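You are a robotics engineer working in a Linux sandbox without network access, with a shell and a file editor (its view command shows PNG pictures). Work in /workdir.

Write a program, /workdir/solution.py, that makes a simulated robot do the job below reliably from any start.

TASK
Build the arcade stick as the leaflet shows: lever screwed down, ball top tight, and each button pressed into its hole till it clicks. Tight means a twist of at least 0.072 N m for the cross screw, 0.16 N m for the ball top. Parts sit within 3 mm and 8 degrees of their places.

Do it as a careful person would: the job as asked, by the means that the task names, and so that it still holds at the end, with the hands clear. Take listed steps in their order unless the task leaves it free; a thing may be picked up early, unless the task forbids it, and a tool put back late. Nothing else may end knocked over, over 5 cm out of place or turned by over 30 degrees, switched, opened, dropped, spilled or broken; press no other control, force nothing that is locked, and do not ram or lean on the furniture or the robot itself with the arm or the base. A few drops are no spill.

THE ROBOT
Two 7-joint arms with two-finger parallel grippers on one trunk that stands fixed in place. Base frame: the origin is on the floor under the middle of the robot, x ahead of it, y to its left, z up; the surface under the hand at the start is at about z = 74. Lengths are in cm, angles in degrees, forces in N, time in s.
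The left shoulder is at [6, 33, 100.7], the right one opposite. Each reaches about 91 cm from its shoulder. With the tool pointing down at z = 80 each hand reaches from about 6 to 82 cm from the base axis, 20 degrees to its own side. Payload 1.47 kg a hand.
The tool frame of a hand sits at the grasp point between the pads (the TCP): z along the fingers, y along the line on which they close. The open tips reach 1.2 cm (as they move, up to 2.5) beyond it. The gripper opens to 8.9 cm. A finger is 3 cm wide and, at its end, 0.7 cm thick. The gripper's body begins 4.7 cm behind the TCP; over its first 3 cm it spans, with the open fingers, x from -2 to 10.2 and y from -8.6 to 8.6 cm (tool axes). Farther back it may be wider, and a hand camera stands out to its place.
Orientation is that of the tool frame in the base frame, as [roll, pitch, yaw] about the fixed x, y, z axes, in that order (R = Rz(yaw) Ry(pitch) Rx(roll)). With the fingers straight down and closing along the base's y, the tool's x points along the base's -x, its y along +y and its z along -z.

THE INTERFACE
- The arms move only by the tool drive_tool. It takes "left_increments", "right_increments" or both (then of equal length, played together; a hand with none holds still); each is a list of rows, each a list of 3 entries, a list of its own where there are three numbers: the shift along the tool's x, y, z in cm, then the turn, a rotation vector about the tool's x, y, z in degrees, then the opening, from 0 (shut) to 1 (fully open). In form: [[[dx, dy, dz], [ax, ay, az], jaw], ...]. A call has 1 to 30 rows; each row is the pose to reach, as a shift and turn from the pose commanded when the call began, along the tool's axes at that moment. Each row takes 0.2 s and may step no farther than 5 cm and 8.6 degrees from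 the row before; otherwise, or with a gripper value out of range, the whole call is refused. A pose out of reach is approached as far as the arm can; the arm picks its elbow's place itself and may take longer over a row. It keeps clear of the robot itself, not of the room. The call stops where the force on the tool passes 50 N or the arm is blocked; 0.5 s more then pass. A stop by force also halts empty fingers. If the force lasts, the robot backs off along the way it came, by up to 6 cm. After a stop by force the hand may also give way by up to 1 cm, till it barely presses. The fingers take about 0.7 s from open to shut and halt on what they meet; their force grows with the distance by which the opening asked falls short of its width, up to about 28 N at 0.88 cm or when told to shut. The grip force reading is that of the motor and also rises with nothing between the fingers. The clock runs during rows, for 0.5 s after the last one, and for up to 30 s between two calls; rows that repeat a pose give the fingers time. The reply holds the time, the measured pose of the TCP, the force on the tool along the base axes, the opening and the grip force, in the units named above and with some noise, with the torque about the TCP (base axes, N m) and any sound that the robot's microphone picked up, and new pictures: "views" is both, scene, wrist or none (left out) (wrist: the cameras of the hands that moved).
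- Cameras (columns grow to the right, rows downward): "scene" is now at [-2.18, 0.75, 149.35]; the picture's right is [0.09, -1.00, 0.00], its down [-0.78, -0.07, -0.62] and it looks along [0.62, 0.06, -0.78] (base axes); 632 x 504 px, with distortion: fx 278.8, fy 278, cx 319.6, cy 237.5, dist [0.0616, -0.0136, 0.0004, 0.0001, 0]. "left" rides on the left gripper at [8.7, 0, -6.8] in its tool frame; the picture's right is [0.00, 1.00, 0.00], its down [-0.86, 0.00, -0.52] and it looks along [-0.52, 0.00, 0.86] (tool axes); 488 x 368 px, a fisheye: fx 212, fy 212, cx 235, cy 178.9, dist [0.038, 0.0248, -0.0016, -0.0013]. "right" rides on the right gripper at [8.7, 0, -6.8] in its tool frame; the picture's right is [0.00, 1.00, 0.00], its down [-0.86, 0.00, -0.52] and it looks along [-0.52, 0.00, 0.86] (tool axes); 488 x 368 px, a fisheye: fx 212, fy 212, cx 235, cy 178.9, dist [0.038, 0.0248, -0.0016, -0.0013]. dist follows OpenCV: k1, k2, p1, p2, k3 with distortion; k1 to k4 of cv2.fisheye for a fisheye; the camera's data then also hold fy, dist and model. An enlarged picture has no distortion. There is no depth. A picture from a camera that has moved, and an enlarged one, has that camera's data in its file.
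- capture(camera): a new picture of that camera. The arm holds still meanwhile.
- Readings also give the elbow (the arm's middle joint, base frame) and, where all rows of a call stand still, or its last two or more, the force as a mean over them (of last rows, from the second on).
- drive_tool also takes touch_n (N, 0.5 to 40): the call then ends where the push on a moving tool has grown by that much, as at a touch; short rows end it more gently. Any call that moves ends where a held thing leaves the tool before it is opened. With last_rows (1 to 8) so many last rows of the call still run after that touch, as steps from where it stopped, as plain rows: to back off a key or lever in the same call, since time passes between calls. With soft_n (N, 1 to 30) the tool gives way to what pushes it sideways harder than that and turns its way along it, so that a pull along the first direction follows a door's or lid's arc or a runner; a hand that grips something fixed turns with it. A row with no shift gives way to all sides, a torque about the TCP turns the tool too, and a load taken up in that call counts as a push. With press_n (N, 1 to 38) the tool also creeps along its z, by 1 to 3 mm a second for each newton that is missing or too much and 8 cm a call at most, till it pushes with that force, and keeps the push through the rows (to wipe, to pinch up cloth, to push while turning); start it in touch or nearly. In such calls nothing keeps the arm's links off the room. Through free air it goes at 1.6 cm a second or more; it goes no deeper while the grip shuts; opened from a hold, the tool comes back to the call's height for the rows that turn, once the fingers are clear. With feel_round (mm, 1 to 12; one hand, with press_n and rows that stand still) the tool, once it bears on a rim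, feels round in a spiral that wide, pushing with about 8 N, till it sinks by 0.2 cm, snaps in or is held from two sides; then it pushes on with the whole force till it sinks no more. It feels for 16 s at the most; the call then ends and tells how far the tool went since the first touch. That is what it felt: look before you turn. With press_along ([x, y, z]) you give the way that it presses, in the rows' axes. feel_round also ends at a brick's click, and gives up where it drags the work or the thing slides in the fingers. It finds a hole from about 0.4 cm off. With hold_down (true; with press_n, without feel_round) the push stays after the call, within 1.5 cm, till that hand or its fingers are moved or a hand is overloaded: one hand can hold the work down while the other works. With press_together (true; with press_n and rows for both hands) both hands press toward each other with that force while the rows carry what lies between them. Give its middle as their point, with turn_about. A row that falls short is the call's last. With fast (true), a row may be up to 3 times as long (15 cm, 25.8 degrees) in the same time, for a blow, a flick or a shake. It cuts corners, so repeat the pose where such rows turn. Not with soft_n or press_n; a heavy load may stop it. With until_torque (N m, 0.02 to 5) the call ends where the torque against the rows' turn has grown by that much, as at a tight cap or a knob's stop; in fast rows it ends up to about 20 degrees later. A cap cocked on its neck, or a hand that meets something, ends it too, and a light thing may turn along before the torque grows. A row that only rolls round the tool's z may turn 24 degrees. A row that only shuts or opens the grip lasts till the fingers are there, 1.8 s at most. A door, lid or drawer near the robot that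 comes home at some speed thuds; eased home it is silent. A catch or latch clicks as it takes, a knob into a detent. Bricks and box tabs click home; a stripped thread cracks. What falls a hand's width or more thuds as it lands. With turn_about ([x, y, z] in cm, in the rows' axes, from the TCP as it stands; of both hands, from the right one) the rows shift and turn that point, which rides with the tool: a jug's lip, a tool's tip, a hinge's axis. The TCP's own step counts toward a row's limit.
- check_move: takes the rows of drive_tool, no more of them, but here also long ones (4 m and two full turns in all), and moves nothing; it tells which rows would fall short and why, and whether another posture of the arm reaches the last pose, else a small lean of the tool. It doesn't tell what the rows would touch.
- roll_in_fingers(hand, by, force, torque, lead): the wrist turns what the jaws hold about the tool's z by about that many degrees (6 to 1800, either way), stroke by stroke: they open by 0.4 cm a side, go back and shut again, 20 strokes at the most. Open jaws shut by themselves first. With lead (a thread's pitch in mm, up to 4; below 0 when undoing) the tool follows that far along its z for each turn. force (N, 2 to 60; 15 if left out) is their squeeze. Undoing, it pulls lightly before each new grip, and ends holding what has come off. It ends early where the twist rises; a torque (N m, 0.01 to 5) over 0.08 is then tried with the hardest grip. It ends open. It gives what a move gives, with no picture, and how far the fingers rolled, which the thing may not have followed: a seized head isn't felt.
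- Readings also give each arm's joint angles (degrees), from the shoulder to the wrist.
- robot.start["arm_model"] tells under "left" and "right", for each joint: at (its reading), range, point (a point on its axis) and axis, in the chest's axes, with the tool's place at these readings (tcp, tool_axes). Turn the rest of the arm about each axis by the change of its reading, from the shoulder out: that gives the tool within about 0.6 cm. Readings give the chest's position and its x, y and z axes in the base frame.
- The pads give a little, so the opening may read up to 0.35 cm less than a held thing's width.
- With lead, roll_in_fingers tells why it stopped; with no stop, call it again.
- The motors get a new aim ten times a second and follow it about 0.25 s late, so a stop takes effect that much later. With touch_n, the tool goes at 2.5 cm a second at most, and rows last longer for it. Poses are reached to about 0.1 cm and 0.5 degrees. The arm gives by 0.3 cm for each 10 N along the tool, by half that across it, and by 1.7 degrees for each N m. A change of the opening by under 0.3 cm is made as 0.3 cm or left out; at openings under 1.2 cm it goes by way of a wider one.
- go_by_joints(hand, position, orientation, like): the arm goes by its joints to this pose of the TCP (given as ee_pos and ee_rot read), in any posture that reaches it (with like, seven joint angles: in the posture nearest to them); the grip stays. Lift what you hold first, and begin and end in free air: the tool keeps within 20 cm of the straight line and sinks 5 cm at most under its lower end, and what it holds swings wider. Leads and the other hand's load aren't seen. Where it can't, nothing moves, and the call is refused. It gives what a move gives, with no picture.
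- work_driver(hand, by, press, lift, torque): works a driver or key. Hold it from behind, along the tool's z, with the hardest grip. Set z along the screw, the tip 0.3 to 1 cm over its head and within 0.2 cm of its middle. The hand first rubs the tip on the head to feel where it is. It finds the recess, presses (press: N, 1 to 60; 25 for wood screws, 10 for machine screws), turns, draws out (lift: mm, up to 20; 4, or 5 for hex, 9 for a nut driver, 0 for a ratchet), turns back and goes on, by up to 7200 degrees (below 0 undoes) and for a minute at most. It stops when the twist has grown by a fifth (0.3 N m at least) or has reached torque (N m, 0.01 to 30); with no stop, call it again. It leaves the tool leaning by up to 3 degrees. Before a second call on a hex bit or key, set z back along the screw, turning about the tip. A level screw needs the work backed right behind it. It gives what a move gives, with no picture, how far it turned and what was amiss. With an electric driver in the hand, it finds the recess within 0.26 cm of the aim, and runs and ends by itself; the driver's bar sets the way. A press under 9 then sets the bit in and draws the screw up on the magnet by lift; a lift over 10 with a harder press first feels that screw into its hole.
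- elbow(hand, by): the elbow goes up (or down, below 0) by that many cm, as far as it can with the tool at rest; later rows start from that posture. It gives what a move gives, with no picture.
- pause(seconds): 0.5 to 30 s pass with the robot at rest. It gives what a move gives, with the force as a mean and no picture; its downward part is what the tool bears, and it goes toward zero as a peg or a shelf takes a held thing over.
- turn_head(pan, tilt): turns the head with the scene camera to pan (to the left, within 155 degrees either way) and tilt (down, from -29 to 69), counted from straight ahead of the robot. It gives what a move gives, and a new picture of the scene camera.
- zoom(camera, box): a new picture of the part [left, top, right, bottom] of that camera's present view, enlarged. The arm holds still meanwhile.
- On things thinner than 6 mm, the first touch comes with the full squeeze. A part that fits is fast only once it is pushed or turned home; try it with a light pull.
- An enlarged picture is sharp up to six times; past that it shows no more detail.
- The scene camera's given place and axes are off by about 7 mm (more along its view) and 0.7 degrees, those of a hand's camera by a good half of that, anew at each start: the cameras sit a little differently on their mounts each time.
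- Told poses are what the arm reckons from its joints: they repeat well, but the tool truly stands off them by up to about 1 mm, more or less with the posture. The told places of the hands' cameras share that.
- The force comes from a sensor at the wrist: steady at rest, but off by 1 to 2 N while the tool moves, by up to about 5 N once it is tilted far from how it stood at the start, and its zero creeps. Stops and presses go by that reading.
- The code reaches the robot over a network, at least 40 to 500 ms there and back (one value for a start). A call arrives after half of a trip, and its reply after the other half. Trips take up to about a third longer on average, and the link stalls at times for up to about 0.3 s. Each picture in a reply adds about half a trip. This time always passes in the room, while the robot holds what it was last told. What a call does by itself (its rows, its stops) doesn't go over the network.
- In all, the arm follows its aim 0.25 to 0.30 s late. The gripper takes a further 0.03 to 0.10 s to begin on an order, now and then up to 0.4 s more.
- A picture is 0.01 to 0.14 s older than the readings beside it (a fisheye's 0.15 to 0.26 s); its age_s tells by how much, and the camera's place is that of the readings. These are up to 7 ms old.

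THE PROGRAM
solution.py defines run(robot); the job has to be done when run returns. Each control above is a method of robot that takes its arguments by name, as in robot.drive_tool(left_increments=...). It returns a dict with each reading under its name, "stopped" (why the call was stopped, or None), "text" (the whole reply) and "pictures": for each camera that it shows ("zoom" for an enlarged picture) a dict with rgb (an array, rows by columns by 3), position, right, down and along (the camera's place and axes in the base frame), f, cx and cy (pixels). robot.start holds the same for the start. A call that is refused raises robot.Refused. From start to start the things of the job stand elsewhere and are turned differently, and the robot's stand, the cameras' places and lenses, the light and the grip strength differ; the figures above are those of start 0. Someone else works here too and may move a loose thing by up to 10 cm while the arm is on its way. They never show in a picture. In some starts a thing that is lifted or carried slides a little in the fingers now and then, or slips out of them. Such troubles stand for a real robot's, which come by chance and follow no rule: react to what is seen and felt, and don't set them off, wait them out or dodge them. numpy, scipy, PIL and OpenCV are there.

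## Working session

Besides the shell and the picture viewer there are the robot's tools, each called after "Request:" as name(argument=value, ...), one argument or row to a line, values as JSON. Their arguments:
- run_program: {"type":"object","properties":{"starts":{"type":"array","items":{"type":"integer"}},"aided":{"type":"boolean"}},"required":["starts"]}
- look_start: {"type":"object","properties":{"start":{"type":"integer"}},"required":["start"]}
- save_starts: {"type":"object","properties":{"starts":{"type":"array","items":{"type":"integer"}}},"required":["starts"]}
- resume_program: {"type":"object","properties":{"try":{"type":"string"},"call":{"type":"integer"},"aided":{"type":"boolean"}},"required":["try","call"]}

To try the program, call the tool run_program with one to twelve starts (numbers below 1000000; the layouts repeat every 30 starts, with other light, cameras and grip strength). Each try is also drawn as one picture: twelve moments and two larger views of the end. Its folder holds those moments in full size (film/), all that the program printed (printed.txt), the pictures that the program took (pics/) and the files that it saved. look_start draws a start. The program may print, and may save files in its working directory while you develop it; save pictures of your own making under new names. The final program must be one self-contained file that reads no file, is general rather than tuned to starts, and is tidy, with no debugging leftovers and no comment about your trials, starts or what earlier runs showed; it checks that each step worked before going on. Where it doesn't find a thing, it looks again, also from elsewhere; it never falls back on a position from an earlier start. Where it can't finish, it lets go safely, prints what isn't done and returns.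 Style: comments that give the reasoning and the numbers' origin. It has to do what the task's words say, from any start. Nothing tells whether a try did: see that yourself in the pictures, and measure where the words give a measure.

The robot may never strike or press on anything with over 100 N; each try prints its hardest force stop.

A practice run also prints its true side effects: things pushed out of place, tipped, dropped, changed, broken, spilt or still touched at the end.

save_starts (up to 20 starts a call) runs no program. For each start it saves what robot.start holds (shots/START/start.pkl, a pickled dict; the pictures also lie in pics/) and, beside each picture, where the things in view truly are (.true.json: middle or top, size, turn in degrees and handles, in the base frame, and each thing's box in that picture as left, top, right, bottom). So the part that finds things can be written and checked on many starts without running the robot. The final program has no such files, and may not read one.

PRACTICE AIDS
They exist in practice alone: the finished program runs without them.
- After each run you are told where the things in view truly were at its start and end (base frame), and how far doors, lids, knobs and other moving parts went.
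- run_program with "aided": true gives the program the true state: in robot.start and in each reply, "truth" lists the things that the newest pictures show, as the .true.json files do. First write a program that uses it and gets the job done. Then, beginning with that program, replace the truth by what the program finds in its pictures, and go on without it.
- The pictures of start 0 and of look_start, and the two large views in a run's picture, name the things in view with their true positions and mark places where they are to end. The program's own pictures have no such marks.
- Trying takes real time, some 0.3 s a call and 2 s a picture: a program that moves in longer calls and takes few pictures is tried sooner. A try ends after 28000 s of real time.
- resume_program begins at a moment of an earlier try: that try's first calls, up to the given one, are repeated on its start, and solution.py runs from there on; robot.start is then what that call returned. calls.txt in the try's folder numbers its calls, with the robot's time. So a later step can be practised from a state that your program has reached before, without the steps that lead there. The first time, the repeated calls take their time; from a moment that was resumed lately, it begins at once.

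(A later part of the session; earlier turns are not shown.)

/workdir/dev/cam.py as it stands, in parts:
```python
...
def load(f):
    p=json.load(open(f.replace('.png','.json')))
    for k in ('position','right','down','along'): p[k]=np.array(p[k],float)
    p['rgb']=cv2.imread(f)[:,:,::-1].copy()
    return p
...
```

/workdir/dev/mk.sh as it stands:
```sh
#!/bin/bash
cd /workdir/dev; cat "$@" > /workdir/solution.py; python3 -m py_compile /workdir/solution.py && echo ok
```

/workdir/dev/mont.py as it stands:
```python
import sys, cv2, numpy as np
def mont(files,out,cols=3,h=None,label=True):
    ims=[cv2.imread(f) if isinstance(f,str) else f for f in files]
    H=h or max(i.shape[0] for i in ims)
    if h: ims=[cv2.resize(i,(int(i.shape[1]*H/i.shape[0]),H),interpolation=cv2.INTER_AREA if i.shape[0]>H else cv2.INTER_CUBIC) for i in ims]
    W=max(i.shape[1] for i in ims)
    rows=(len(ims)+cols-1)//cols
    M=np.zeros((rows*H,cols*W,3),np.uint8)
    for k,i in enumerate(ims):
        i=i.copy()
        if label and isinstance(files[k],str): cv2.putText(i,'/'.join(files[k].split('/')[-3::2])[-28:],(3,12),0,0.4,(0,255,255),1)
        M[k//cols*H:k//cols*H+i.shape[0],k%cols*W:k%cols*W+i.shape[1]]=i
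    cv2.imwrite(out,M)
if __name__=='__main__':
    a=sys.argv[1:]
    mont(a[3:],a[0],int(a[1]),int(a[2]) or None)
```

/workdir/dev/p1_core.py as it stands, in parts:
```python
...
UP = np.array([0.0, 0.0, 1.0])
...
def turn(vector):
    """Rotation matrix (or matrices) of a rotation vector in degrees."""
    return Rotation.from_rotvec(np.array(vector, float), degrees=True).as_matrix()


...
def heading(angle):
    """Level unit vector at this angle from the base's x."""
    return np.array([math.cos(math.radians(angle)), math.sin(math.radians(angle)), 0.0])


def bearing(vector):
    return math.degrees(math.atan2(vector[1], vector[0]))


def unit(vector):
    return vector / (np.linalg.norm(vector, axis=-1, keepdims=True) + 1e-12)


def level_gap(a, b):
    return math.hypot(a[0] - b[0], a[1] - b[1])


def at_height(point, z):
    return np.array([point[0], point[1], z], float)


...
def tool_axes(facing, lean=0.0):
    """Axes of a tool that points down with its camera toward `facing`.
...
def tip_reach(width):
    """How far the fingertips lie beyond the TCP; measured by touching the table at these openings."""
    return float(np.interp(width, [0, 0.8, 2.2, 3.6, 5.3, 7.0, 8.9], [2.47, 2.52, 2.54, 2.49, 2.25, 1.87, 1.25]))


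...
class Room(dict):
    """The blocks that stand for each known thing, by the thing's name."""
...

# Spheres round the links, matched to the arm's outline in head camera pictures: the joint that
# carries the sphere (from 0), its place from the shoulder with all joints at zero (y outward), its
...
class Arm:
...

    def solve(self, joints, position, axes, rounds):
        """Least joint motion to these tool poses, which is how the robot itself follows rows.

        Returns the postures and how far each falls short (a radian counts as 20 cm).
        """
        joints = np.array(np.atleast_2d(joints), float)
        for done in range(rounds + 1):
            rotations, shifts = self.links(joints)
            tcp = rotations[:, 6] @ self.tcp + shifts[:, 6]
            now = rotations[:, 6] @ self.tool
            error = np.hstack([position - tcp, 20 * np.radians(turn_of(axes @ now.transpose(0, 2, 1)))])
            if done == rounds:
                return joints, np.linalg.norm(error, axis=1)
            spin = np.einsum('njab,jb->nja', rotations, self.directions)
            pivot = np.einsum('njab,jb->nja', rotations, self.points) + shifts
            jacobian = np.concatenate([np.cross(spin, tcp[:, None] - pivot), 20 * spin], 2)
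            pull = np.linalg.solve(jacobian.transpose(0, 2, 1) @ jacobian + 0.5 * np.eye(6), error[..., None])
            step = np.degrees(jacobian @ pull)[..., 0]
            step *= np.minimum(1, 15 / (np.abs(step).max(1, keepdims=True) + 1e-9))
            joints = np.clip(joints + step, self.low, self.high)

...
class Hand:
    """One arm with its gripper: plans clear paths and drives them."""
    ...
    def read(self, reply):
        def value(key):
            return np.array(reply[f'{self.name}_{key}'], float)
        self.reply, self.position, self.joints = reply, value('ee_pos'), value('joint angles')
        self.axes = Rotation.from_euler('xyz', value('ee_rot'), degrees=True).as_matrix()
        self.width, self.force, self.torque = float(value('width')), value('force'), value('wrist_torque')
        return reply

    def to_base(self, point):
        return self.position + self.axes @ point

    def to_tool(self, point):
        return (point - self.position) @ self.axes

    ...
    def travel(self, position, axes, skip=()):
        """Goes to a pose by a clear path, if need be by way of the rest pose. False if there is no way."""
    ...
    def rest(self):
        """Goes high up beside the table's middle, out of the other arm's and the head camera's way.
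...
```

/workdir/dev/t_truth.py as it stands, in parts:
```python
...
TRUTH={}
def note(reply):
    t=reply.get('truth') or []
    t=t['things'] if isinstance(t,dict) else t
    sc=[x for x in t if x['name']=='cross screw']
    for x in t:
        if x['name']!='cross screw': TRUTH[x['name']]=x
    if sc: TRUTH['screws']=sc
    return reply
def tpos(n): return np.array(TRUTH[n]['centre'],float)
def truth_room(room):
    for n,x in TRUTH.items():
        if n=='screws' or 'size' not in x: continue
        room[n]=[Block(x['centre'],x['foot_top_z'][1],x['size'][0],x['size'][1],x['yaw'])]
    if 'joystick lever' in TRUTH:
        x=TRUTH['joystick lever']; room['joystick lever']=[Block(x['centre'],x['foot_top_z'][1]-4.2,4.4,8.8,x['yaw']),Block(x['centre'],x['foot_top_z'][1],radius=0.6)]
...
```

Request:
run_program(
  starts=[10],
  aided=true,
)

```text
start 10: the program ran to its end; ended at 67 s after 28 calls; force stops 0; side effects: none; picture: runs/010_start10/film.png
truly, at the start (base frame, cm): arcade stick case middle [52.9, -5.6, 76.6], turned -109.0 degrees; joystick lever middle [53.6, 21.2, 77.7], turned 152.0 degrees; dust washer middle [75.9, 22.0, 76.9], turned -78.0 degrees; ball top middle [74.5, 34.7, 75.6], turned 37.0 degrees; pink push button middle [37.9, -32.7, 75.6], turned -60.0 degrees; white push button middle [48.0, -30.5, 75.6], turned 48.0 degrees; green push button middle [67.2, -35.1, 75.6], turned -30.0 degrees; blue push button middle [64.3, -26.3, 75.6], turned 92.0 degrees; red push button middle [57.1, -42.9, 75.6], turned 107.0 degrees; grey push button middle [72.8, -26.9, 75.6], turned -121.0 degrees; orange push button middle [58.9, -50.6, 75.6], turned -6.0 degrees; yellow push button middle [54.1, -27.6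, 75.6], turned 17.0 degrees; electric cross screwdriver middle [51.4, 34.7, 89.9], turned -105.0 degrees; way bar (green end pushed in: it drives in; red: o middle [50.9, 34.8, 84.8], slid to 0.5 (shut -0.5, open 0.5)
truly, at the end (base frame, cm): arcade stick case middle [52.9, -5.6, 76.6], turned -109.0 degrees; joystick lever middle [56.8, 1.6, 81.8], turned 71.0 degrees; dust washer middle [75.9, 22.0, 76.9], turned -78.0 degrees; cross screw middle [75.7, -7.0, 74.3], turned 12.0 degrees; ball top middle [74.5, 34.7, 75.6], turned 37.0 degrees; pink push button middle [37.9, -32.7, 75.6], turned -60.0 degrees; white push button middle [48.0, -30.5, 75.6], turned 48.0 degrees; green push button middle [67.2, -35.1, 75.6], turned -30.0 degrees; blue push button middle [64.3, -26.3, 75.6], turned 92.0 degrees; red push button middle [57.1, -42.9, 75.6], turned 107.0 degrees; grey push button middle [72.8, -26.9, 75.6], turned -121.0 degrees; orange push button middle [58.9, -50.6, 75.6], turned -6.0 degrees; yellow push button middle [54.1, -27.6, 75.6], turned 17.0 degrees; screw holder middle [76.2, 20.7, 75.6], turned -78.0 degrees; electric cross screwdriver middle [51.4, 34.7, 89.9], turned -105.0 degrees; way bar (green end pushed in: it drives in; red: o middle [50.9, 34.8, 84.8], slid to 0.5 (shut -0.5, open 0.5)
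truly, parts that move: way bar (green end pushed in: it drives in; red: o slides from -5 (shut) to 5 (open) mm: 5 at the start, 5 to 5 on the way, 5 at the end; electric cross screwdriver shaft turns from 0 (shut) to 360 (open) degrees: -0 at the start, -0 to -0 on the way, -0 at the end
  truth screws [61.8, 16.1, 74.3] yaw -172.0 tilt 80
True
grip [53.65 21.3  81.1 ] w 0.9 F [-0.5  0.   0.1] T [ 0.03 -0.08  0.  ] 
  truth joystick lever [53.6, 21.2, 87.7] yaw 152.0 tilt 0
[0.05 0.07 3.46]
True
  truth joystick lever [55.3, 2.1, 83.5] yaw 71.0 tilt 1
[55.5   1.96 79.2 ] -109.0
down [55.48  1.95 86.26] w 0.9 F [-0.2  0.  -1.7] T [ 0.   -0.04  0.  ] stopped in row 5 (left hand): the force on the tool changed by as much as was asked; the commanded pose now lies on the row's line, as far along as the tool got
feel [55.54  1.99 85.97] w 0.9 F [-1.4 -2.4  7.4] T [-0.17  0.16  0.03] the left tool went since the first touch: [-0.12, 0.07, -0.23]
  truth joystick lever [56.8, 1.6, 81.8] yaw 71.0 tilt 27
  truth arcade stick case [52.9, -5.6, 76.6] yaw -109.0 tilt 0
```

```bash
cd /workdir; python3 dev/mont.py /tmp/a.png 3 400 $(ls runs/010_start10/pics/*zoom.png | tail -5)
```

```text
(no output)
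```

View /tmp/a.png

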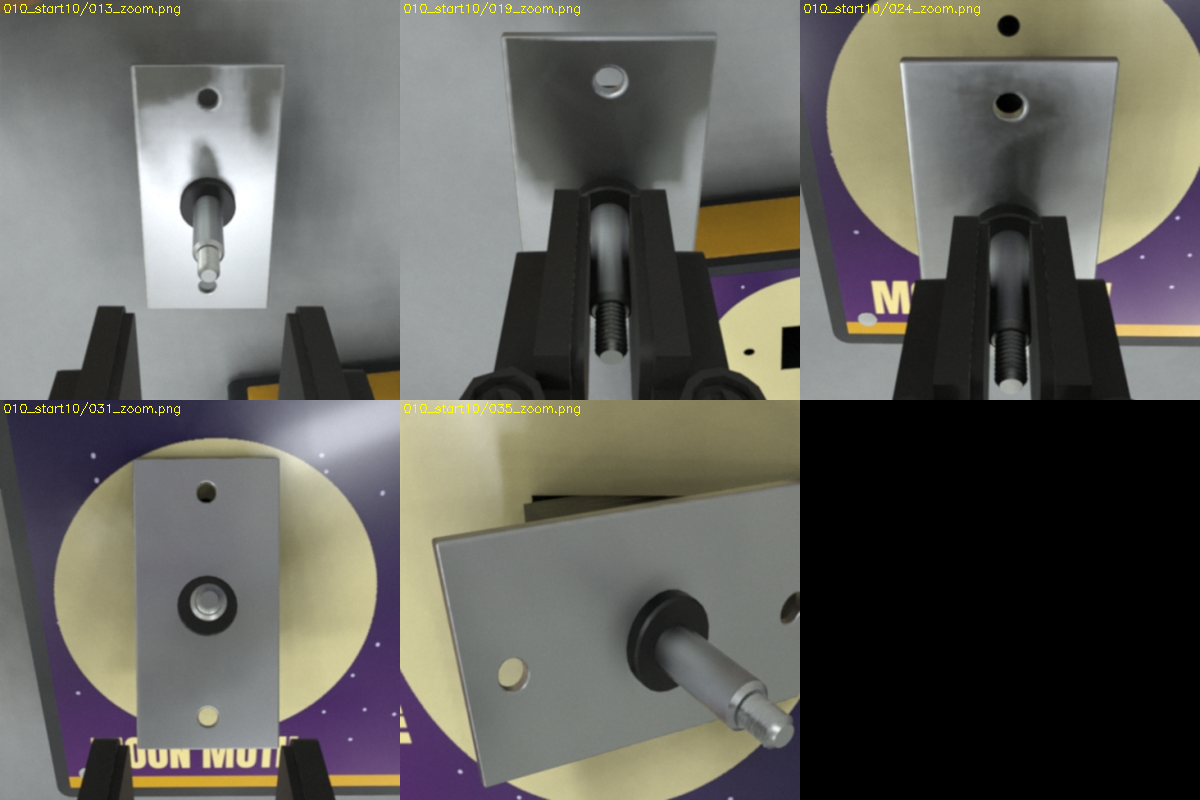

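```bash
cd /workdir
cd dev; cat > p2_view.py <<'EOF'


# ---------------------------------------------------------------- pictures

class View:
    """An enlarged picture (these have no distortion), with its camera's true place.

    `error` is how the camera sits on its mount: a turn and a shift along the camera's told axes.
    """

    def __init__(self, picture, error):
        self.rgb = picture['rgb'].astype(np.float32)
        self.told_eye = np.array(picture['position'], float)
        told = np.array([picture['right'], picture['down'], picture['along']], float).T
        self.told_axes = Rotation.from_matrix(told).as_matrix()
        self.f, self.centre = picture['f'], np.array([picture['cx'], picture['cy']])
        self.correct(error)

    def correct(self, error):
        self.axes = self.told_axes @ turn(error[:3])
        self.eye = self.told_eye + self.told_axes @ error[3:]

    def project(self, points):
        local = (points - self.eye) @ self.axes
        return self.centre + self.f * local[..., :2] / np.maximum(local[..., 2:], 1e-3)

    def rays(self, pixels):
        flat = (np.asarray(pixels, float) - self.centre) / self.f
        return unit(np.concatenate([flat, np.ones_like(flat[..., :1])], -1) @ self.axes.T)

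    def on_plane(self, pixels, z):
        rays = self.rays(pixels)
        return self.eye + rays * (z - self.eye[2]) / np.minimum(rays[..., 2:], -1e-3)

    def scale(self, point):
        """Pixels per cm at a point."""
        return self.f / ((point - self.eye) @ self.axes[:, 2])

    def shows(self, pixels, border=2):
        size = np.array(self.rgb.shape[1::-1])
        return ((pixels >= border) & (pixels <= size - 1 - border)).all(-1)

    def colours(self, pixels, image=None):
        """The picture's values at these pixels (an array of any shape), interpolated."""
        image = self.rgb if image is None else image
        grid = pixels.astype(np.float32).reshape(-1, *pixels.shape[-2:])
        values = cv2.remap(image, grid[..., 0], grid[..., 1], cv2.INTER_LINEAR, borderMode=cv2.BORDER_REPLICATE)
        return values.reshape(*pixels.shape[:-1], *image.shape[2:])


class Camera:
    """Takes enlarged pictures of places in the room."""

    def __init__(self, robot, name, hand=None):
        self.robot, self.name, self.hand = robot, name, hand
        self.error = np.zeros(6)
        self.lens = robot.start['pictures'][name]
        self.place = self.lens['position'], np.array([self.lens[k] for k in ('right', 'down', 'along')]).T
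        if hand:
            self.mount = hand.to_tool(self.place[0]), hand.axes.T @ self.place[1]

    def pixels(self, points):
        """Where points lie in the whole, distorted picture."""
        eye, axes = (self.hand.to_base(self.mount[0]), self.hand.axes @ self.mount[1]) if self.hand else self.place
        x, y, z = ((points - eye - axes @ self.error[3:]) @ axes @ turn(self.error[:3])).T
        k, off_axis = self.lens['dist'], np.hypot(x, y) + 1e-9
        if self.lens['model'] == 'fisheye':
            angle = np.arctan2(off_axis, z)
            radius = angle * (1 + sum(k[i] * angle ** (2 * i + 2) for i in range(4)))
        else:
            radius = off_axis / z
            radius = radius * (1 + k[0] * radius ** 2 + k[1] * radius ** 4)
        return np.c_[self.lens['cx'] + self.lens['f'] * radius * x / off_axis,
                     self.lens['cy'] + self.lens['fy'] * radius * y / off_axis]

    def look(self, point, radius):
        """A picture that takes in `radius` round a point."""
        if self.hand:
            # Hand pictures are up to 0.26 s old, so the arm has to have been still for that long.
            self.hand.read(self.robot.pause(seconds=0.5))
        middle, *rim = self.pixels(np.vstack([point, point + radius * np.eye(3)]))
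        size = np.array(self.lens['rgb'].shape[1::-1])
        half = np.clip(np.linalg.norm(rim - middle, axis=1).max(), 28, 130)      # 28 px: six times enlarged
        middle = np.clip(middle, half, size - half)
        reply = self.robot.zoom(camera=self.name, box=np.r_[middle - half, middle + half].tolist())
        view = View(reply['pictures']['zoom'], self.error)
        view.tool = self.hand and (self.hand.position, self.hand.axes, self.hand.width)
        return view


# ---------------------------------------------------------------- fitting outlines to pictures

def circle(centre, radius, axes=np.eye(3), count=36):
    """Points of a circle about the z of `axes`, each with its tangent: an array (count, 2, 3)."""
    angles = (np.arange(count) + 0.5) * 2 * np.pi / count
    out = np.c_[np.cos(angles), np.sin(angles)] @ axes[:, :2].T
    return np.stack([centre + radius * out, np.cross(axes[:, 2], out)], 1)


def segment(start, end, count):
    """Points of a straight edge with their tangents, keeping off the corners."""
    share = np.linspace(0.1, 0.9, count)[:, None]
    return np.stack([start + share * (end - start), np.tile(unit(end - start), (count, 1))], 1)


def rectangle(centre, length, width, axes, count):
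    corners = centre + (np.array([(1, -1), (1, 1), (-1, 1), (-1, -1), (1, -1)]) * [length / 2, width / 2]) @ axes[:, :2].T
    return np.vstack([segment(a, b, count) for a, b in zip(corners[:-1], corners[1:])])


def edge_normals(view, outline):
    """Pixels of an outline, and the normals that point out of it (seen from above, if it is level)."""
    pixels = view.project(outline[:, 0])
    along = unit(view.project(outline[:, 0] + 0.01 * outline[:, 1]) - pixels)
    return pixels, np.c_[-along[:, 1], along[:, 0]]


def find_edges(view, outline, reach, rising=0):
    """For each point of an outline, the picture's best edge within `reach` pixels across it.

    `rising` is 1 where the picture must get lighter along the normal, -1 darker, 0 if either may be.
    Returns the edges' pixels, the normals, and the edges' strengths (grey levels per pixel).
    """
    pixels, normals = edge_normals(view, outline)
    reach = int(math.ceil(reach))
    across = np.arange(-reach - 4, reach + 5)
    spots = pixels[:, None] + across[:, None] * normals[:, None]
    along = normals[:, None, ::-1] * [1.5, -1.5]
    profile = np.mean([view.colours(spots + k * along) for k in (-1, 0, 1)], 0)
    slope = ndimage.gaussian_filter1d(profile, 1.2, axis=1, order=1, mode='nearest')
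    rising = np.broadcast_to(rising, len(outline))[:, None]
    strength = np.where(rising == 0, np.sqrt((slope ** 2).mean(2)), rising * slope.mean(2))
    peak = (strength >= np.roll(strength, 1, 1)) & (strength > np.roll(strength, -1, 1)) & (np.abs(across) <= reach)
    # The root keeps a strong edge nearby from outbidding a fair one in the right place.
    merit = np.where(peak, np.sqrt(np.maximum(strength, 0)) * np.exp(-(across / (reach + 1.0)) ** 2), 0)
    best, rows = np.clip(merit.argmax(1), 1, len(across) - 2), np.arange(len(outline))
    before, at, after = (strength[rows, best + k] for k in (-1, 0, 1))
    offset = across[best] + np.clip((after - before) / (4 * at - 2 * before - 2 * after + 1e-6), -1, 1)
    found = pixels + offset[:, None] * normals
    return found, normals, np.where((merit.max(1) > 0) & view.shows(found, 4), at, 0)


EDGE_FLOOR = 1.2    # grey levels per pixel; the grain of the pictures stays under this


def fit(views, shape, guess, spread, reaches):
    """Moves a shape's parameters till its outline lies on the edges in the views.

    shape(parameters, view) gives the outline; with details=True also which of its points can be seen
    and how the picture changes across them. `spread` is how far each parameter may lie from the
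    guess, `reaches` how far (in cm) edges are sought in each round. Returns the parameters and the
    share of the visible outline that lies within a pixel and a half of an edge.
    """
    guess, spread = np.array(guess, float), np.array(spread, float)
    now = guess.copy()
    for reach in (*reaches, None):
        targets, visible = [], 0
        for view in views:
            outline, seen, rising = shape(now, view, details=True)
            seen = seen & view.shows(view.project(outline[:, 0]), 5)
            pixels = 2 if reach is None else max(2.5, reach * view.scale(outline[:, 0].mean(0)))
            found, normals, strength = find_edges(view, outline, pixels, rising)
            keep = seen & (strength > EDGE_FLOOR)
            visible += seen.sum()
            targets.append((view, keep, found[keep], normals[keep], np.minimum(1, strength[keep] / 4),
                            np.full(keep.sum(), max(0.7, pixels / 4))))

        def misses(parameters):
            return np.concatenate([((view.project(shape(parameters, view)[keep, 0]) - found) * normals).sum(1)
                                   for view, keep, found, normals, _, _ in targets])

        if reach is None:
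            return now, float((np.abs(misses(now)) < 1.5).sum() / max(visible, 1))
        trust, usual = (np.concatenate([target[k] for target in targets]) for k in (4, 5))
        miss = misses(now)
        slopes = np.array([(misses(now + step) - miss) / 1e-3 for step in np.diag(spread * 1e-3)]).T
        change = np.zeros(len(now))
        for _ in range(6):
            # Neighbouring points share their errors, so four of them count as one.
            weight = trust / usual ** 2 / (1 + ((miss + slopes @ change) / usual) ** 2) / 4
            change = -np.linalg.solve((slopes.T * weight) @ slopes + np.eye(len(now)),
                                      (slopes.T * weight) @ miss + (now - guess) / spread)
        now = now + change * spread
EOF
cat > t2.py <<'EOF'
DATA=[]
def run(robot):
    room=Room(); L=Hand(robot,'left',room); R=Hand(robot,'right',room); note(robot.start); truth_room(room)
    z=robot.zoom
    def zoom(**k):
        r=note(z(**k)); zoom.last=r; return r
    robot.zoom=zoom
    cams={h.name:Camera(robot,h.name,h) for h in (L,R)}; S=Camera(robot,'scene')
    def snap(tag,h,P,rad):
        v=(cams[h.name] if h else S).look(np.array(P,float),rad)
        DATA.append((tag,h and h.name,zoom.last['pictures']['zoom'],v.tool,zoom.last.get('truth'),h and h.joints))
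    R.rest(); L.rest()
    for P in ((58,22,76),(58,-22,76)): snap('scene',None,P,25)
    truth_room(room)
    c=TRUTH['arcade stick case']; C=at_height(c['centre'],79.2)
    def go(h,p,f,lean=0):
        ok=h.travel(np.array(p,float),tool_axes(bearing(np.array(p)-h.arm.shoulder)+f,lean))
        if not ok: print('no way',p,f,lean)
        return ok
    for h in (R,L):
        for f in (-140,-70,0,70,140):
            if go(h,at_height(C,95),f): snap('cal',h,C,15)
        for d,f,lean in (((0,0,88),140,0),((4,4,88),0,0),((-4,-4,90),0,30),((0,0,90),-90,-25)):
            if go(h,at_height(C,0)+d,f,lean): snap('cal',h,C,13)
        h.rest()
    def around(tag,P,rad,zs,fs=(-90,30)):
        for f in fs:
            for back,dz in zs:
                fa=bearing(P-L.arm.shoulder)+f
                if L.travel(P-back*heading(fa)+dz*UP,tool_axes(fa)): snap(tag,L,P,rad)
                else: print('no way',tag,f,back)
    around('lever',tpos('joystick lever'),5.5,((8,8),(0,8)))
    around('driver',tpos('electric cross screwdriver')+4*UP,8,((8,9),(0,9)))
    around('washer',tpos('dust washer'),7,((6,6),(0,5)),(0,))
    around('ball',tpos('ball top'),2.5,((6,6),(0,5)),(0,))
    for s in TRUTH['screws']: around('screw',np.array(s['centre']),1.5,((7,6),(0,5)),(0,))
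    for n in ('grey','orange','green','red'):
        P=tpos(n+' push button')
        if level_gap(P,L.arm.shoulder)<68: around(n,P,2.6,((7,6),(0,5)),(0,))
    pickle.dump((DATA,TRUTH),open('data.pkl','wb'))
EOF
./mk.sh p1_core.py p2_view.py t_truth.py t2.py
```

```text
ok
```

Request:
run_program(
  starts=[0],
  aided=true,
)

```text
start 0: the program ran to its end; ended at 191 s after 114 calls; force stops 0; side effects: none; picture: runs/011_start0/film.png
truly, at the start (base frame, cm): arcade stick case middle [61.6, 5.7, 76.6], turned -86.0 degrees; joystick lever middle [62.6, 28.3, 77.7], turned 163.0 degrees; dust washer middle [72.0, 35.7, 76.9], turned -77.0 degrees; ball top middle [64.5, 48.1, 75.7], turned 39.0 degrees; pink push button middle [58.5, -22.4, 75.6], turned -158.0 degrees; white push button middle [49.9, -30.6, 75.6], turned 36.0 degrees; green push button middle [44.4, -28.3, 75.6], turned -104.0 degrees; blue push button middle [65.8, -30.8, 75.6], turned 95.0 degrees; red push button middle [59.2, -15.6, 75.6], turned -159.0 degrees; grey push button middle [47.9, 3.4, 75.6], turned -169.0 degrees; orange push button middle [42.8, 8.7, 75.6], turned 72.0 degrees; yellow push button middle [71.3, -28.5, 75.6], turned 162.0 degrees; electric cross screwdriver middle [51.3, 38.6, 89.9], turned -76.0 degrees; way bar (green end pushed in: it drives in; red: o middle [50.8, 38.5, 84.8], slid to 0.5 (shut -0.5, open 0.5); electric cross screwdriver shaft middle [51.4, 38.6, 79.5], turned to -0.0 degrees (shut 0.0, open 360.0); tool block middle [51.4, 38.6, 77.5], turned -76.0 degrees
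truly, at the end (base frame, cm): arcade stick case middle [61.6, 5.7, 76.6], turned -86.0 degrees; joystick lever middle [62.6, 28.3, 77.7], turned 163.0 degrees; ball top middle [64.5, 48.1, 75.7], turned 39.0 degrees; pink push button middle [58.5, -22.4, 75.6], turned -158.0 degrees; white push button middle [49.9, -30.6, 75.6], turned 36.0 degrees; green push button middle [44.4, -28.3, 75.6], turned -104.0 degrees; blue push button middle [65.8, -30.8, 75.6], turned 95.0 degrees; red push button middle [59.2, -15.6, 75.6], turned -159.0 degrees; grey push button middle [47.9, 3.4, 75.6], turned -169.0 degrees; orange push button middle [42.8, 8.7, 75.6], turned 72.0 degrees; yellow push button middle [71.3, -28.5, 75.6], turned 162.0 degrees; way bar (green end pushed in: it drives in; red: o middle [50.8, 38.5, 84.8], slid to 0.5 (shut -0.5, open 0.5); electric cross screwdriver shaft middle [51.4, 38.6, 79.5], turned to -0.0 degrees (shut 0.0, open 360.0); tool block middle [51.4, 38.6, 77.5], turned -76.0 degrees; electric cross screwdriver middle [51.3, 38.6, 89.9], turned -76.0 degrees; screw holder middle [72.4, 34.4, 75.6], turned -77.0 degrees
truly, parts that move: way bar (green end pushed in: it drives in; red: o slides from -5 (shut) to 5 (open) mm: 5 at the start, 5 to 5 on the way, 5 at the end; electric cross screwdriver shaft turns from 0 (shut) to 360 (open) degrees: -0 at the start, -0 to -0 on the way, -0 at the end
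no way [65.6  9.7 88. ] 0 0
no way lever -90 8
```

```bash
cd /workdir/dev; cat > lib.py <<'EOF'
import pickle, sys, glob, os
_src=''.join(open('/workdir/dev/'+f).read() for f in sorted(os.listdir('/workdir/dev')) if f[0]=='p' and f[1].isdigit() and f.endswith('.py'))
exec(compile(_src,'parts','exec'))
from mont import mont
np.set_printoptions(precision=3,suppress=True,linewidth=170)
def draw(view,outline,seen=None,im=None,col=(0,255,0)):
    im=np.ascontiguousarray(view.rgb.astype(np.uint8)[:,:,::-1]) if im is None else im
    u=view.project(outline[:,0] if outline.ndim==3 else outline)
    for k,p in enumerate(u):
        if np.abs(p).max()<5000 and (seen is None or seen[k]): cv2.circle(im,tuple(np.round(p*16).astype(int)),12,col,-1,cv2.LINE_AA,4)
    return im
EOF
python3 -c "
from lib import *
D,T=pickle.load(open('../runs/011_start0/data.pkl','rb'))
print([(i,d[0]) for i,d in enumerate(D)]); print(T['screw holder'],T['screws'])
mont([d[2]['rgb'][:,:,::-1] for d in D if d[0] not in('cal','scene')][:15]+[D[i][2]['rgb'][:,:,::-1] for i in (2,4,7)],'/tmp/a.png',6,300)
"
```

```text
[(0, 'scene'), (1, 'scene'), (2, 'cal'), (3, 'cal'), (4, 'cal'), (5, 'cal'), (6, 'cal'), (7, 'cal'), (8, 'cal'), (9, 'cal'), (10, 'cal'), (11, 'cal'), (12, 'cal'), (13, 'cal'), (14, 'cal'), (15, 'cal'), (16, 'cal'), (17, 'cal'), (18, 'cal'), (19, 'lever'), (20, 'lever'), (21, 'lever'), (22, 'driver'), (23, 'driver'), (24, 'driver'), (25, 'driver'), (26, 'washer'), (27, 'washer'), (28, 'ball'), (29, 'ball'), (30, 'screw'), (31, 'screw'), (32, 'grey'), (33, 'grey'), (34, 'orange'), (35, 'orange')]
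{'name': 'screw holder', 'centre': [72.4, 34.4, 75.6], 'size': [16.0, 5.0, 3.3], 'yaw': -77.0, 'tilt': 0, 'foot_top_z': [74.0, 77.3]} [{'name': 'cross screw', 'centre': [49.5, 22.0, 74.3], 'size': [0.9, 0.9, 1.8], 'yaw': 135.0, 'tilt': 80, 'foot_top_z': [73.6, 75.1]}]
```

View /tmp/a.png

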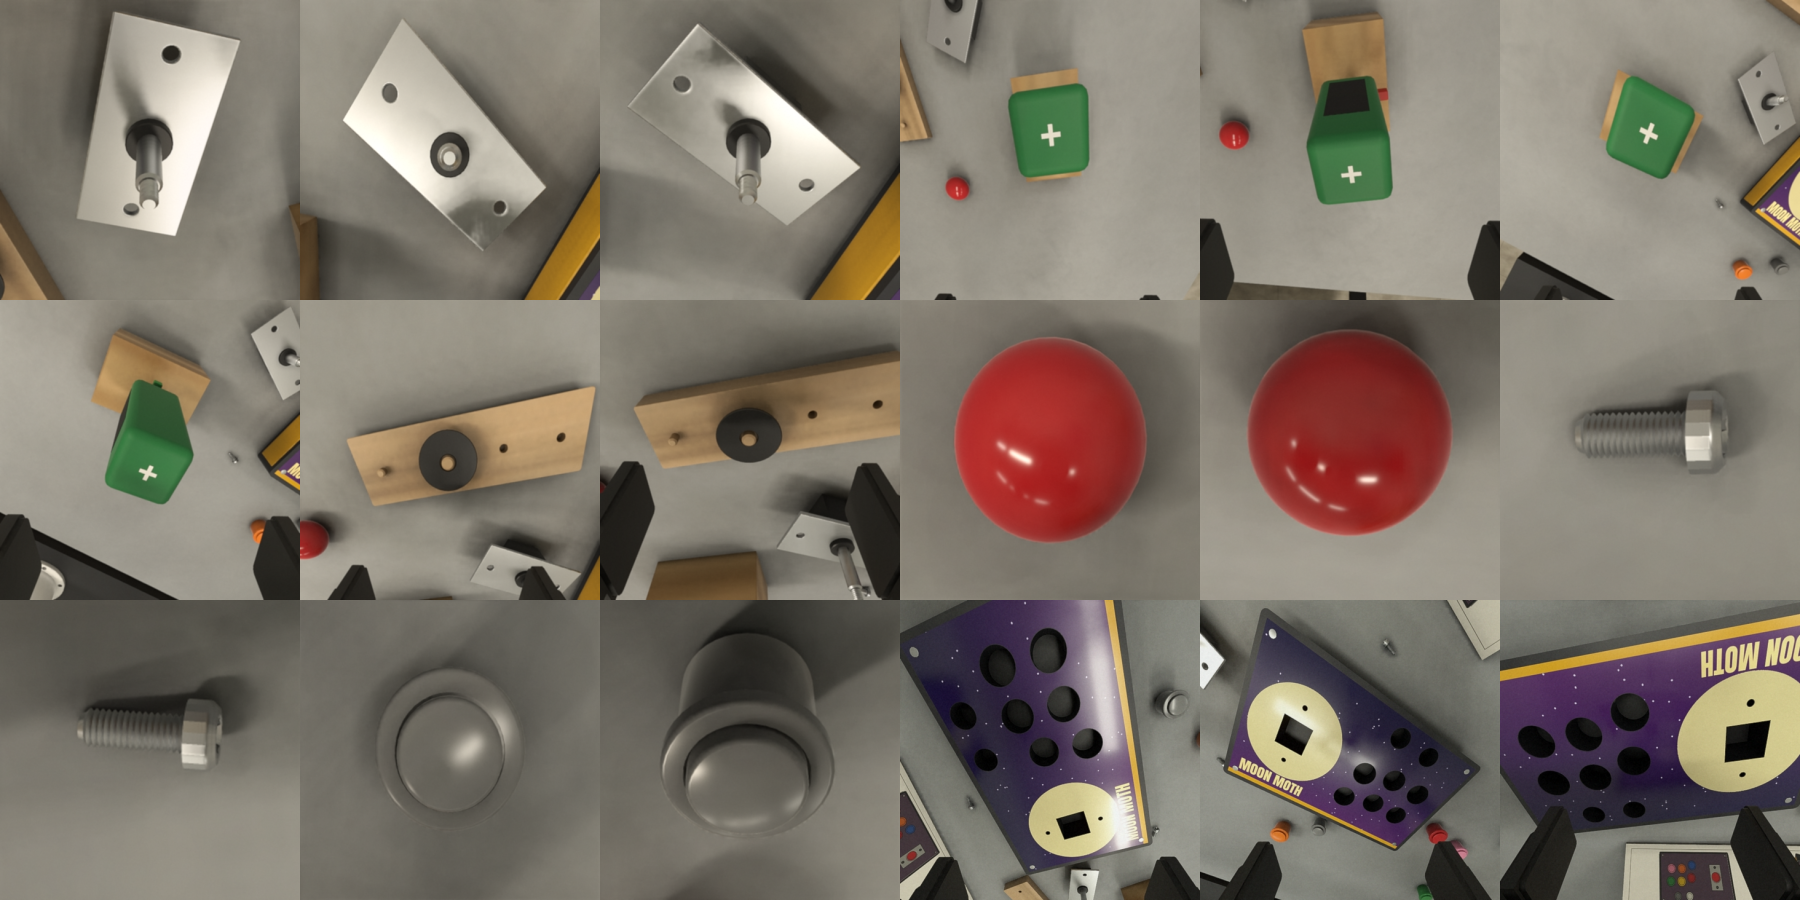

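```bash
cd /workdir/dev; cat > geo1.py <<'EOF'
from lib import *
D,T=pickle.load(open('../runs/011_start0/data.pkl','rb'))
c=T['arcade stick case']
V=[]
for d in D:
    if d[0]=='cal':
        v=View(d[2],np.zeros(6)); v.h=0 if d[1]=='left' else 1; v.tool=d[3]; V.append(v)
G0=np.array([(3.2,6.4,1.2),(7.7,6.4,1.2),(2,.4,1.5),(6,1.6,1.5),(10.2,1.6,1.5),(1.4,-4,1.5),(5.6,-2.8,1.5),(9.8,-2.8,1.5),(-7.7,0,5.6),(-8,3.4,.22),(-8,-3.4,.22),(-8,0,3.4)])
def outline(G,x,y,yaw,z=79.2):
    A=turn(yaw*UP); C=np.array([x,y,z])
    o=[circle(C+A@[a,b,0],r,A,48 if r>5 else 20 if r>1 else 10) for a,b,r in G[:11]]+[rectangle(C+A@[G[11,0],G[11,1],0],G[11,2],G[11,2],A,8)]
    ris=np.concatenate([np.full(len(k),-1 if i==8 else 1) for i,k in enumerate(o)])
    return np.vstack(o),ris
def shape(p,v,details=False):
    v.correct(p[6*v.h:6*v.h+6]); o,r=outline(G0 if len(p)==15 else p[15:].reshape(-1,3),*p[12:15])
    return (o,np.ones(len(o),bool),r) if details else o
x0=np.r_[np.zeros(12),c['centre'][:2],c['yaw']]; sp=np.r_[[.5]*3,[.4]*3,[.5]*3,[.4]*3,1,1,2]
x,q=fit(V,shape,x0,sp,(1.0,.7,.4,.3,.2)); print(x,q)
x,q=fit(V,shape,np.r_[x,G0.ravel()],np.r_[sp[:12],.001,.001,.001,[.3]*36],(.3,.2,.1,.1)); print(x[:15],q); print(x[15:].reshape(-1,3))
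G=x[15:].reshape(-1,3)
pickle.dump(x,open('cal0.pkl','wb'))
for v in V:
    v.correct(x[6*v.h:6*v.h+6])
    def sh(p,v,details=False):
        o,r=outline(G,*p)
        return (o,np.ones(len(o),bool),r) if details else o
    p,q=fit([v],sh,np.r_[x[12:15],79.2],[1,1,2,1],(.2,.1,.1)); print(v.h,v.tool[0],p-np.r_[x[12:15],79.2],round(q,2))
EOF
time python3 geo1.py
```

```text
[ -0.094  -0.432  -0.143   0.114   0.263   0.113   0.214   0.21   -0.006  -0.229  -0.07    0.769  61.548   5.895 -86.455] 0.8786764705882353
[ -0.117  -0.541  -0.085   0.159   0.252   0.146   0.218   0.185   0.131  -0.233  -0.074   0.81   61.548   5.895 -86.455] 0.9082758620689655
[[ 3.176  6.393  1.185]
 [ 7.684  6.385  1.185]
 [ 1.972  0.385  1.491]
 [ 5.98   1.58   1.497]
 [10.188  1.57   1.493]
 [ 1.363 -4.025  1.49 ]
 [ 5.578 -2.83   1.498]
 [ 9.78  -2.834  1.499]
 [-7.682 -0.081  5.609]
 [-7.993  3.473  0.248]
 [-8.005 -3.38   0.259]
 [-7.992  0.036  3.483]]
1 [61.56  5.77 94.99] [-0.073  0.018  0.048  0.037] 0.99
1 [61.59  5.7  94.97] [-0.016  0.027  0.061  0.019] 1.0
1 [61.64  5.7  95.01] [-0.036  0.008  0.059 -0.026] 1.0
1 [61.59  5.68 94.94] [-0.045  0.011 -0.009 -0.049] 1.0
1 [61.57  5.75 95.07] [-0.035  0.02  -0.034 -0.006] 1.0
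1 [61.63  5.64 87.97] [-0.038  0.017 -0.06   0.024] 1.0
1 [57.66  1.58 89.94] [-0.056  0.013 -0.007 -0.009] 1.0
1 [61.52  5.75 89.94] [-0.017 -0.035  0.095  0.038] 0.98
0 [61.57  5.71 94.97] [ 0.097 -0.009 -0.343 -0.083] 1.0
0 [61.61  5.64 94.95] [ 0.065  0.018 -0.256 -0.017] 0.98
0 [61.62  5.72 95.06] [ 0.058  0.001 -0.173 -0.06 ] 0.98
0 [61.57  5.74 95.01] [ 0.072 -0.043 -0.227 -0.11 ] 1.0
0 [61.64  5.71 94.96] [ 0.087 -0.078 -0.36  -0.095] 1.0
0 [61.55  5.72 88.02] [ 0.137 -0.096 -0.356 -0.048] 1.0
0 [65.56  9.7  87.98] [ 0.02  -0.055 -0.14  -0.004] 0.99
0 [57.6   1.7  89.96] [ 0.094 -0.053 -0.269  0.038] 0.85
0 [61.6   5.67 90.03] [ 0.051 -0.002 -0.376  0.018] 1.0
real	0m3.922s
user	0m4.422s
sys	0m0.116s
```

```bash
cd /workdir
cd dev; cat >> p2_view.py <<'EOF'


def meets_box(starts, rays, low, high):
    """Which rays, from their starts on, pass through an axis-aligned box."""
    ends = (np.array([low, high], float)[:, None] - starts) / np.where(np.abs(rays) < 1e-9, 1e-9, rays)
    return np.maximum(ends.min(0).max(1), 0) < ends.max(0).min(1)


def meets_cylinder(starts, rays, bottom, top, radius):
    """Which rays, from their starts on, pass through a cylinder about z."""
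    ends = (np.array([[bottom], [top]]) - starts[:, 2]) / np.where(np.abs(rays[:, 2]) < 1e-9, 1e-9, rays[:, 2])
    speed = (rays[:, :2] ** 2).sum(1) + 1e-12
    nearest = -(starts[:, :2] * rays[:, :2]).sum(1) / speed
    inside = nearest ** 2 - ((starts[:, :2] ** 2).sum(1) - radius ** 2) / speed
    half = np.sqrt(np.maximum(inside, 0))
    return (inside > 0) & (np.maximum(np.maximum(ends.min(0), nearest - half), 0) < np.minimum(ends.max(0), nearest + half))


def behind_hand(view, points):
    """Which points the camera's own fingers and gripper hide."""
    if not view.tool:
        return np.zeros(len(points), bool)
    position, axes, width = view.tool
    starts, rays = (points - position) @ axes, (view.eye - points) @ axes
    pad, tip = width / 2, tip_reach(width)
    hidden = meets_box(starts, rays, (-2.3, -5.3, -20), (2.3, 5.3, -4.5))
    for side in ([1, 1, 1], [1, -1, 1]):
        for low, high in (((-1.6, pad - 0.03, tip - 4.6), (1.6, pad + 0.8, tip + 0.1)),           # pad
                          ((-0.9, pad, tip - 5.5), (0.9, pad + 1.35, tip - 0.75)),                # rib
                          ((-1.8, pad - 0.25, tip - 10), (1.8, pad + 4.5, tip - 4.4))):           # knuckles
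            hidden |= meets_box(starts * side, rays * side, low, high)
    return hidden


class Solid:
    """A part made of cylinders about its z (bottom, top, radius) and boxes (low, high corner).

    `rims` (height, radius) and the cylinders' sides make its outline, along with any `lines`.
    """

    def __init__(self, cylinders, rims, boxes=(), lines=np.zeros((0, 2, 3))):
        self.cylinders, self.boxes = cylinders, boxes
        self.lines = np.vstack([lines] + [circle(z * UP, r, count=int(np.clip(30 * r, 20, 40))) for z, r in rims])

    def outline(self, origin, axes, view, details=False):
        eye = (view.eye - origin) @ axes
        lines = [self.lines]
        for bottom, top, radius in self.cylinders:
            aside = math.degrees(math.acos(min(1, radius / (math.hypot(eye[0], eye[1]) + 1e-9))))
            for side in (-aside, aside):
                foot = radius * heading(bearing(eye) + side)
                lines.append(segment(foot + bottom * UP, foot + top * UP, int(np.clip(5 * (top - bottom) / radius, 2, 12))))
        local = np.vstack(lines)
        outline = local @ axes.T
        outline[:, 0] += origin
        if not details:
            return outline
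        starts, slack = local[:, 0], 0.015      # so that no face hides its own edges
        hidden = behind_hand(view, outline[:, 0])
        for bottom, top, radius in self.cylinders:
            hidden |= meets_cylinder(starts, eye - starts, bottom + slack, top - slack, radius - slack)
        for low, high in self.boxes:
            hidden |= meets_box(starts, eye - starts, np.add(low, slack), np.subtract(high, slack))
        return outline, ~hidden, 0
EOF
cat > geo2.py <<'EOF'
from lib import *
D,T=pickle.load(open('../runs/011_start0/data.pkl','rb')); x=pickle.load(open('cal0.pkl','rb'))
def views(tag):
    o=[]
    for d in D:
        if d[0]==tag: v=View(d[2],x[:6]); v.tool=d[3]; o.append(v)
    return o
ims=[]
def go(tag,make,pose,g0,sp,reaches,axesf=lambda p:turn(p[3]*UP),psp=(.3,.3,.05,3)):
    V=views(tag); n=len(pose)
    def sh(p,v,details=False):
        s=make(p[n:] if len(p)>n else g0)
        return s.outline(p[:3],axesf(p),v,details)
    p,q=fit(V,sh,pose,psp,reaches[:2])
    p,q=fit(V,sh,np.r_[p,g0],np.r_[psp,sp],reaches); print(tag,p[:n],'|',p[n:],round(q,2))
    for v in V[-2:]:
        o,s,_=sh(p,v,True); ims.append(draw(v,o,s))
_circle=circle
def lever(g):
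    L,W,zt,hy,hr,cr,cz,sr,sz,tr,tz=g
    return Solid([(zt,cz,cr),(cz,sz,sr),(sz,tz,tr)],[(cz,cr),(sz,sr),(tz,tr-.05)],[((-W/2,-L/2,zt-.2),(W/2,L/2,zt))],
      np.vstack([rectangle(zt*UP,W,L,np.eye(3),14)]+[circle(np.array([0,s*hy,zt]),hr,count=12) for s in(1,-1)]))
import lib
lib.np.clip=np.clip
def fixcount(f):
    return f
# constant point counts while dimensions vary
def Sinit(self,cylinders,rims,boxes=(),lines=np.zeros((0,2,3))):
    self.cylinders,self.boxes=cylinders,boxes; self.lines=np.vstack([lines]+[circle(z*UP,r,count=30) for z,r in rims])
Solid.__init__=Sinit
_seg=lib.segment
lib.segment=lambda a,b,c:_seg(a,b,10)
l=T['joystick lever']
go('lever',lever,[*l['centre'][:2],74,l['yaw']],[8.8,4.4,3.2,3.4,.28,.85,3.5,.45,6.4,.3,7.4],[.1,.1,.3,.1,.05,.1,.3,.03,.3,.03,.1],(.3,.2,.15,.1,.06,.04),psp=(.3,.3,.001,3))
def button(g):
    br,fr,f0,f1,cr,ct=g
    return Solid([(0,f0,br),(f0,f1,fr),(f1,ct,cr)],[(0,br),(f0,fr),(f1,cr),(ct,cr),(f1,fr)])
go('orange',button,[*T['orange push button']['centre'][:2],74,0],[1.47,1.65,2.4,2.7,1.25,3.1],[.1,.1,.2,.2,.1,.1],(.25,.15,.1,.06,.04),psp=(.3,.3,.001,.01))
go('grey',button,[*T['grey push button']['centre'][:2],74,0],[1.17,1.35,2.4,2.7,0.97,3.1],[.1,.1,.2,.2,.1,.1],(.25,.15,.1,.06,.04),psp=(.3,.3,.001,.01))
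s=T['screws'][0]
def screw(g):
    sl,sr,hh,hr=g
    return Solid([(-sl,0,sr),(0,hh,hr)],[(-sl,sr),(0,hr),(hh,hr)])
go('screw',screw,[49.5+.4*.7,22.0+.4*.7,74.43,45,80],[1.35,.25,.3,.46],[.2,.05,.1,.05],(.2,.15,.1,.05,.03),axesf=lambda p:turn(p[3]*UP)@turn([0,p[4],0]),psp=(.5,.5,.1,10,3))
w=T['dust washer']
def washer(g):
    r,z,pr,pz,rz=g
    return Solid([(z-.2,z,r),(z,pz,pr)],[(z,r),(pz,pr)],lines=rectangle(np.array([1.4,0,rz]),16,5,np.eye(3),10))
go('washer',washer,[*w['centre'][:2],74,w['yaw']],[1.9,3.0,.42,3.3,2.0],[.1,.2,.1,.2,.5],(.4,.3,.2,.1,.06),psp=(.3,.3,.001,3))
mont(ims,'/tmp/a.png',4,440)
EOF
python3 geo2.py
```

```text
lever [ 62.634  28.308  74.    162.612] | [8.75  4.341 3.315 3.392 0.319 0.893 3.347 0.452 6.34  0.256 7.436] 0.63
orange [42.822  8.623 74.     0.   ] | [1.452 1.648 2.472 2.791 1.238 3.146] 0.61
grey [47.898  3.337 74.     0.   ] | [1.136 1.319 2.414 2.789 0.944 3.176] 0.57
screw [49.767 22.235 74.259 47.245 80.657] | [1.389 0.235 0.304 0.446] 0.29
washer [ 72.035  35.704  74.    -77.053] | [1.896 2.981 0.398 3.258 1.616] 1.0
```

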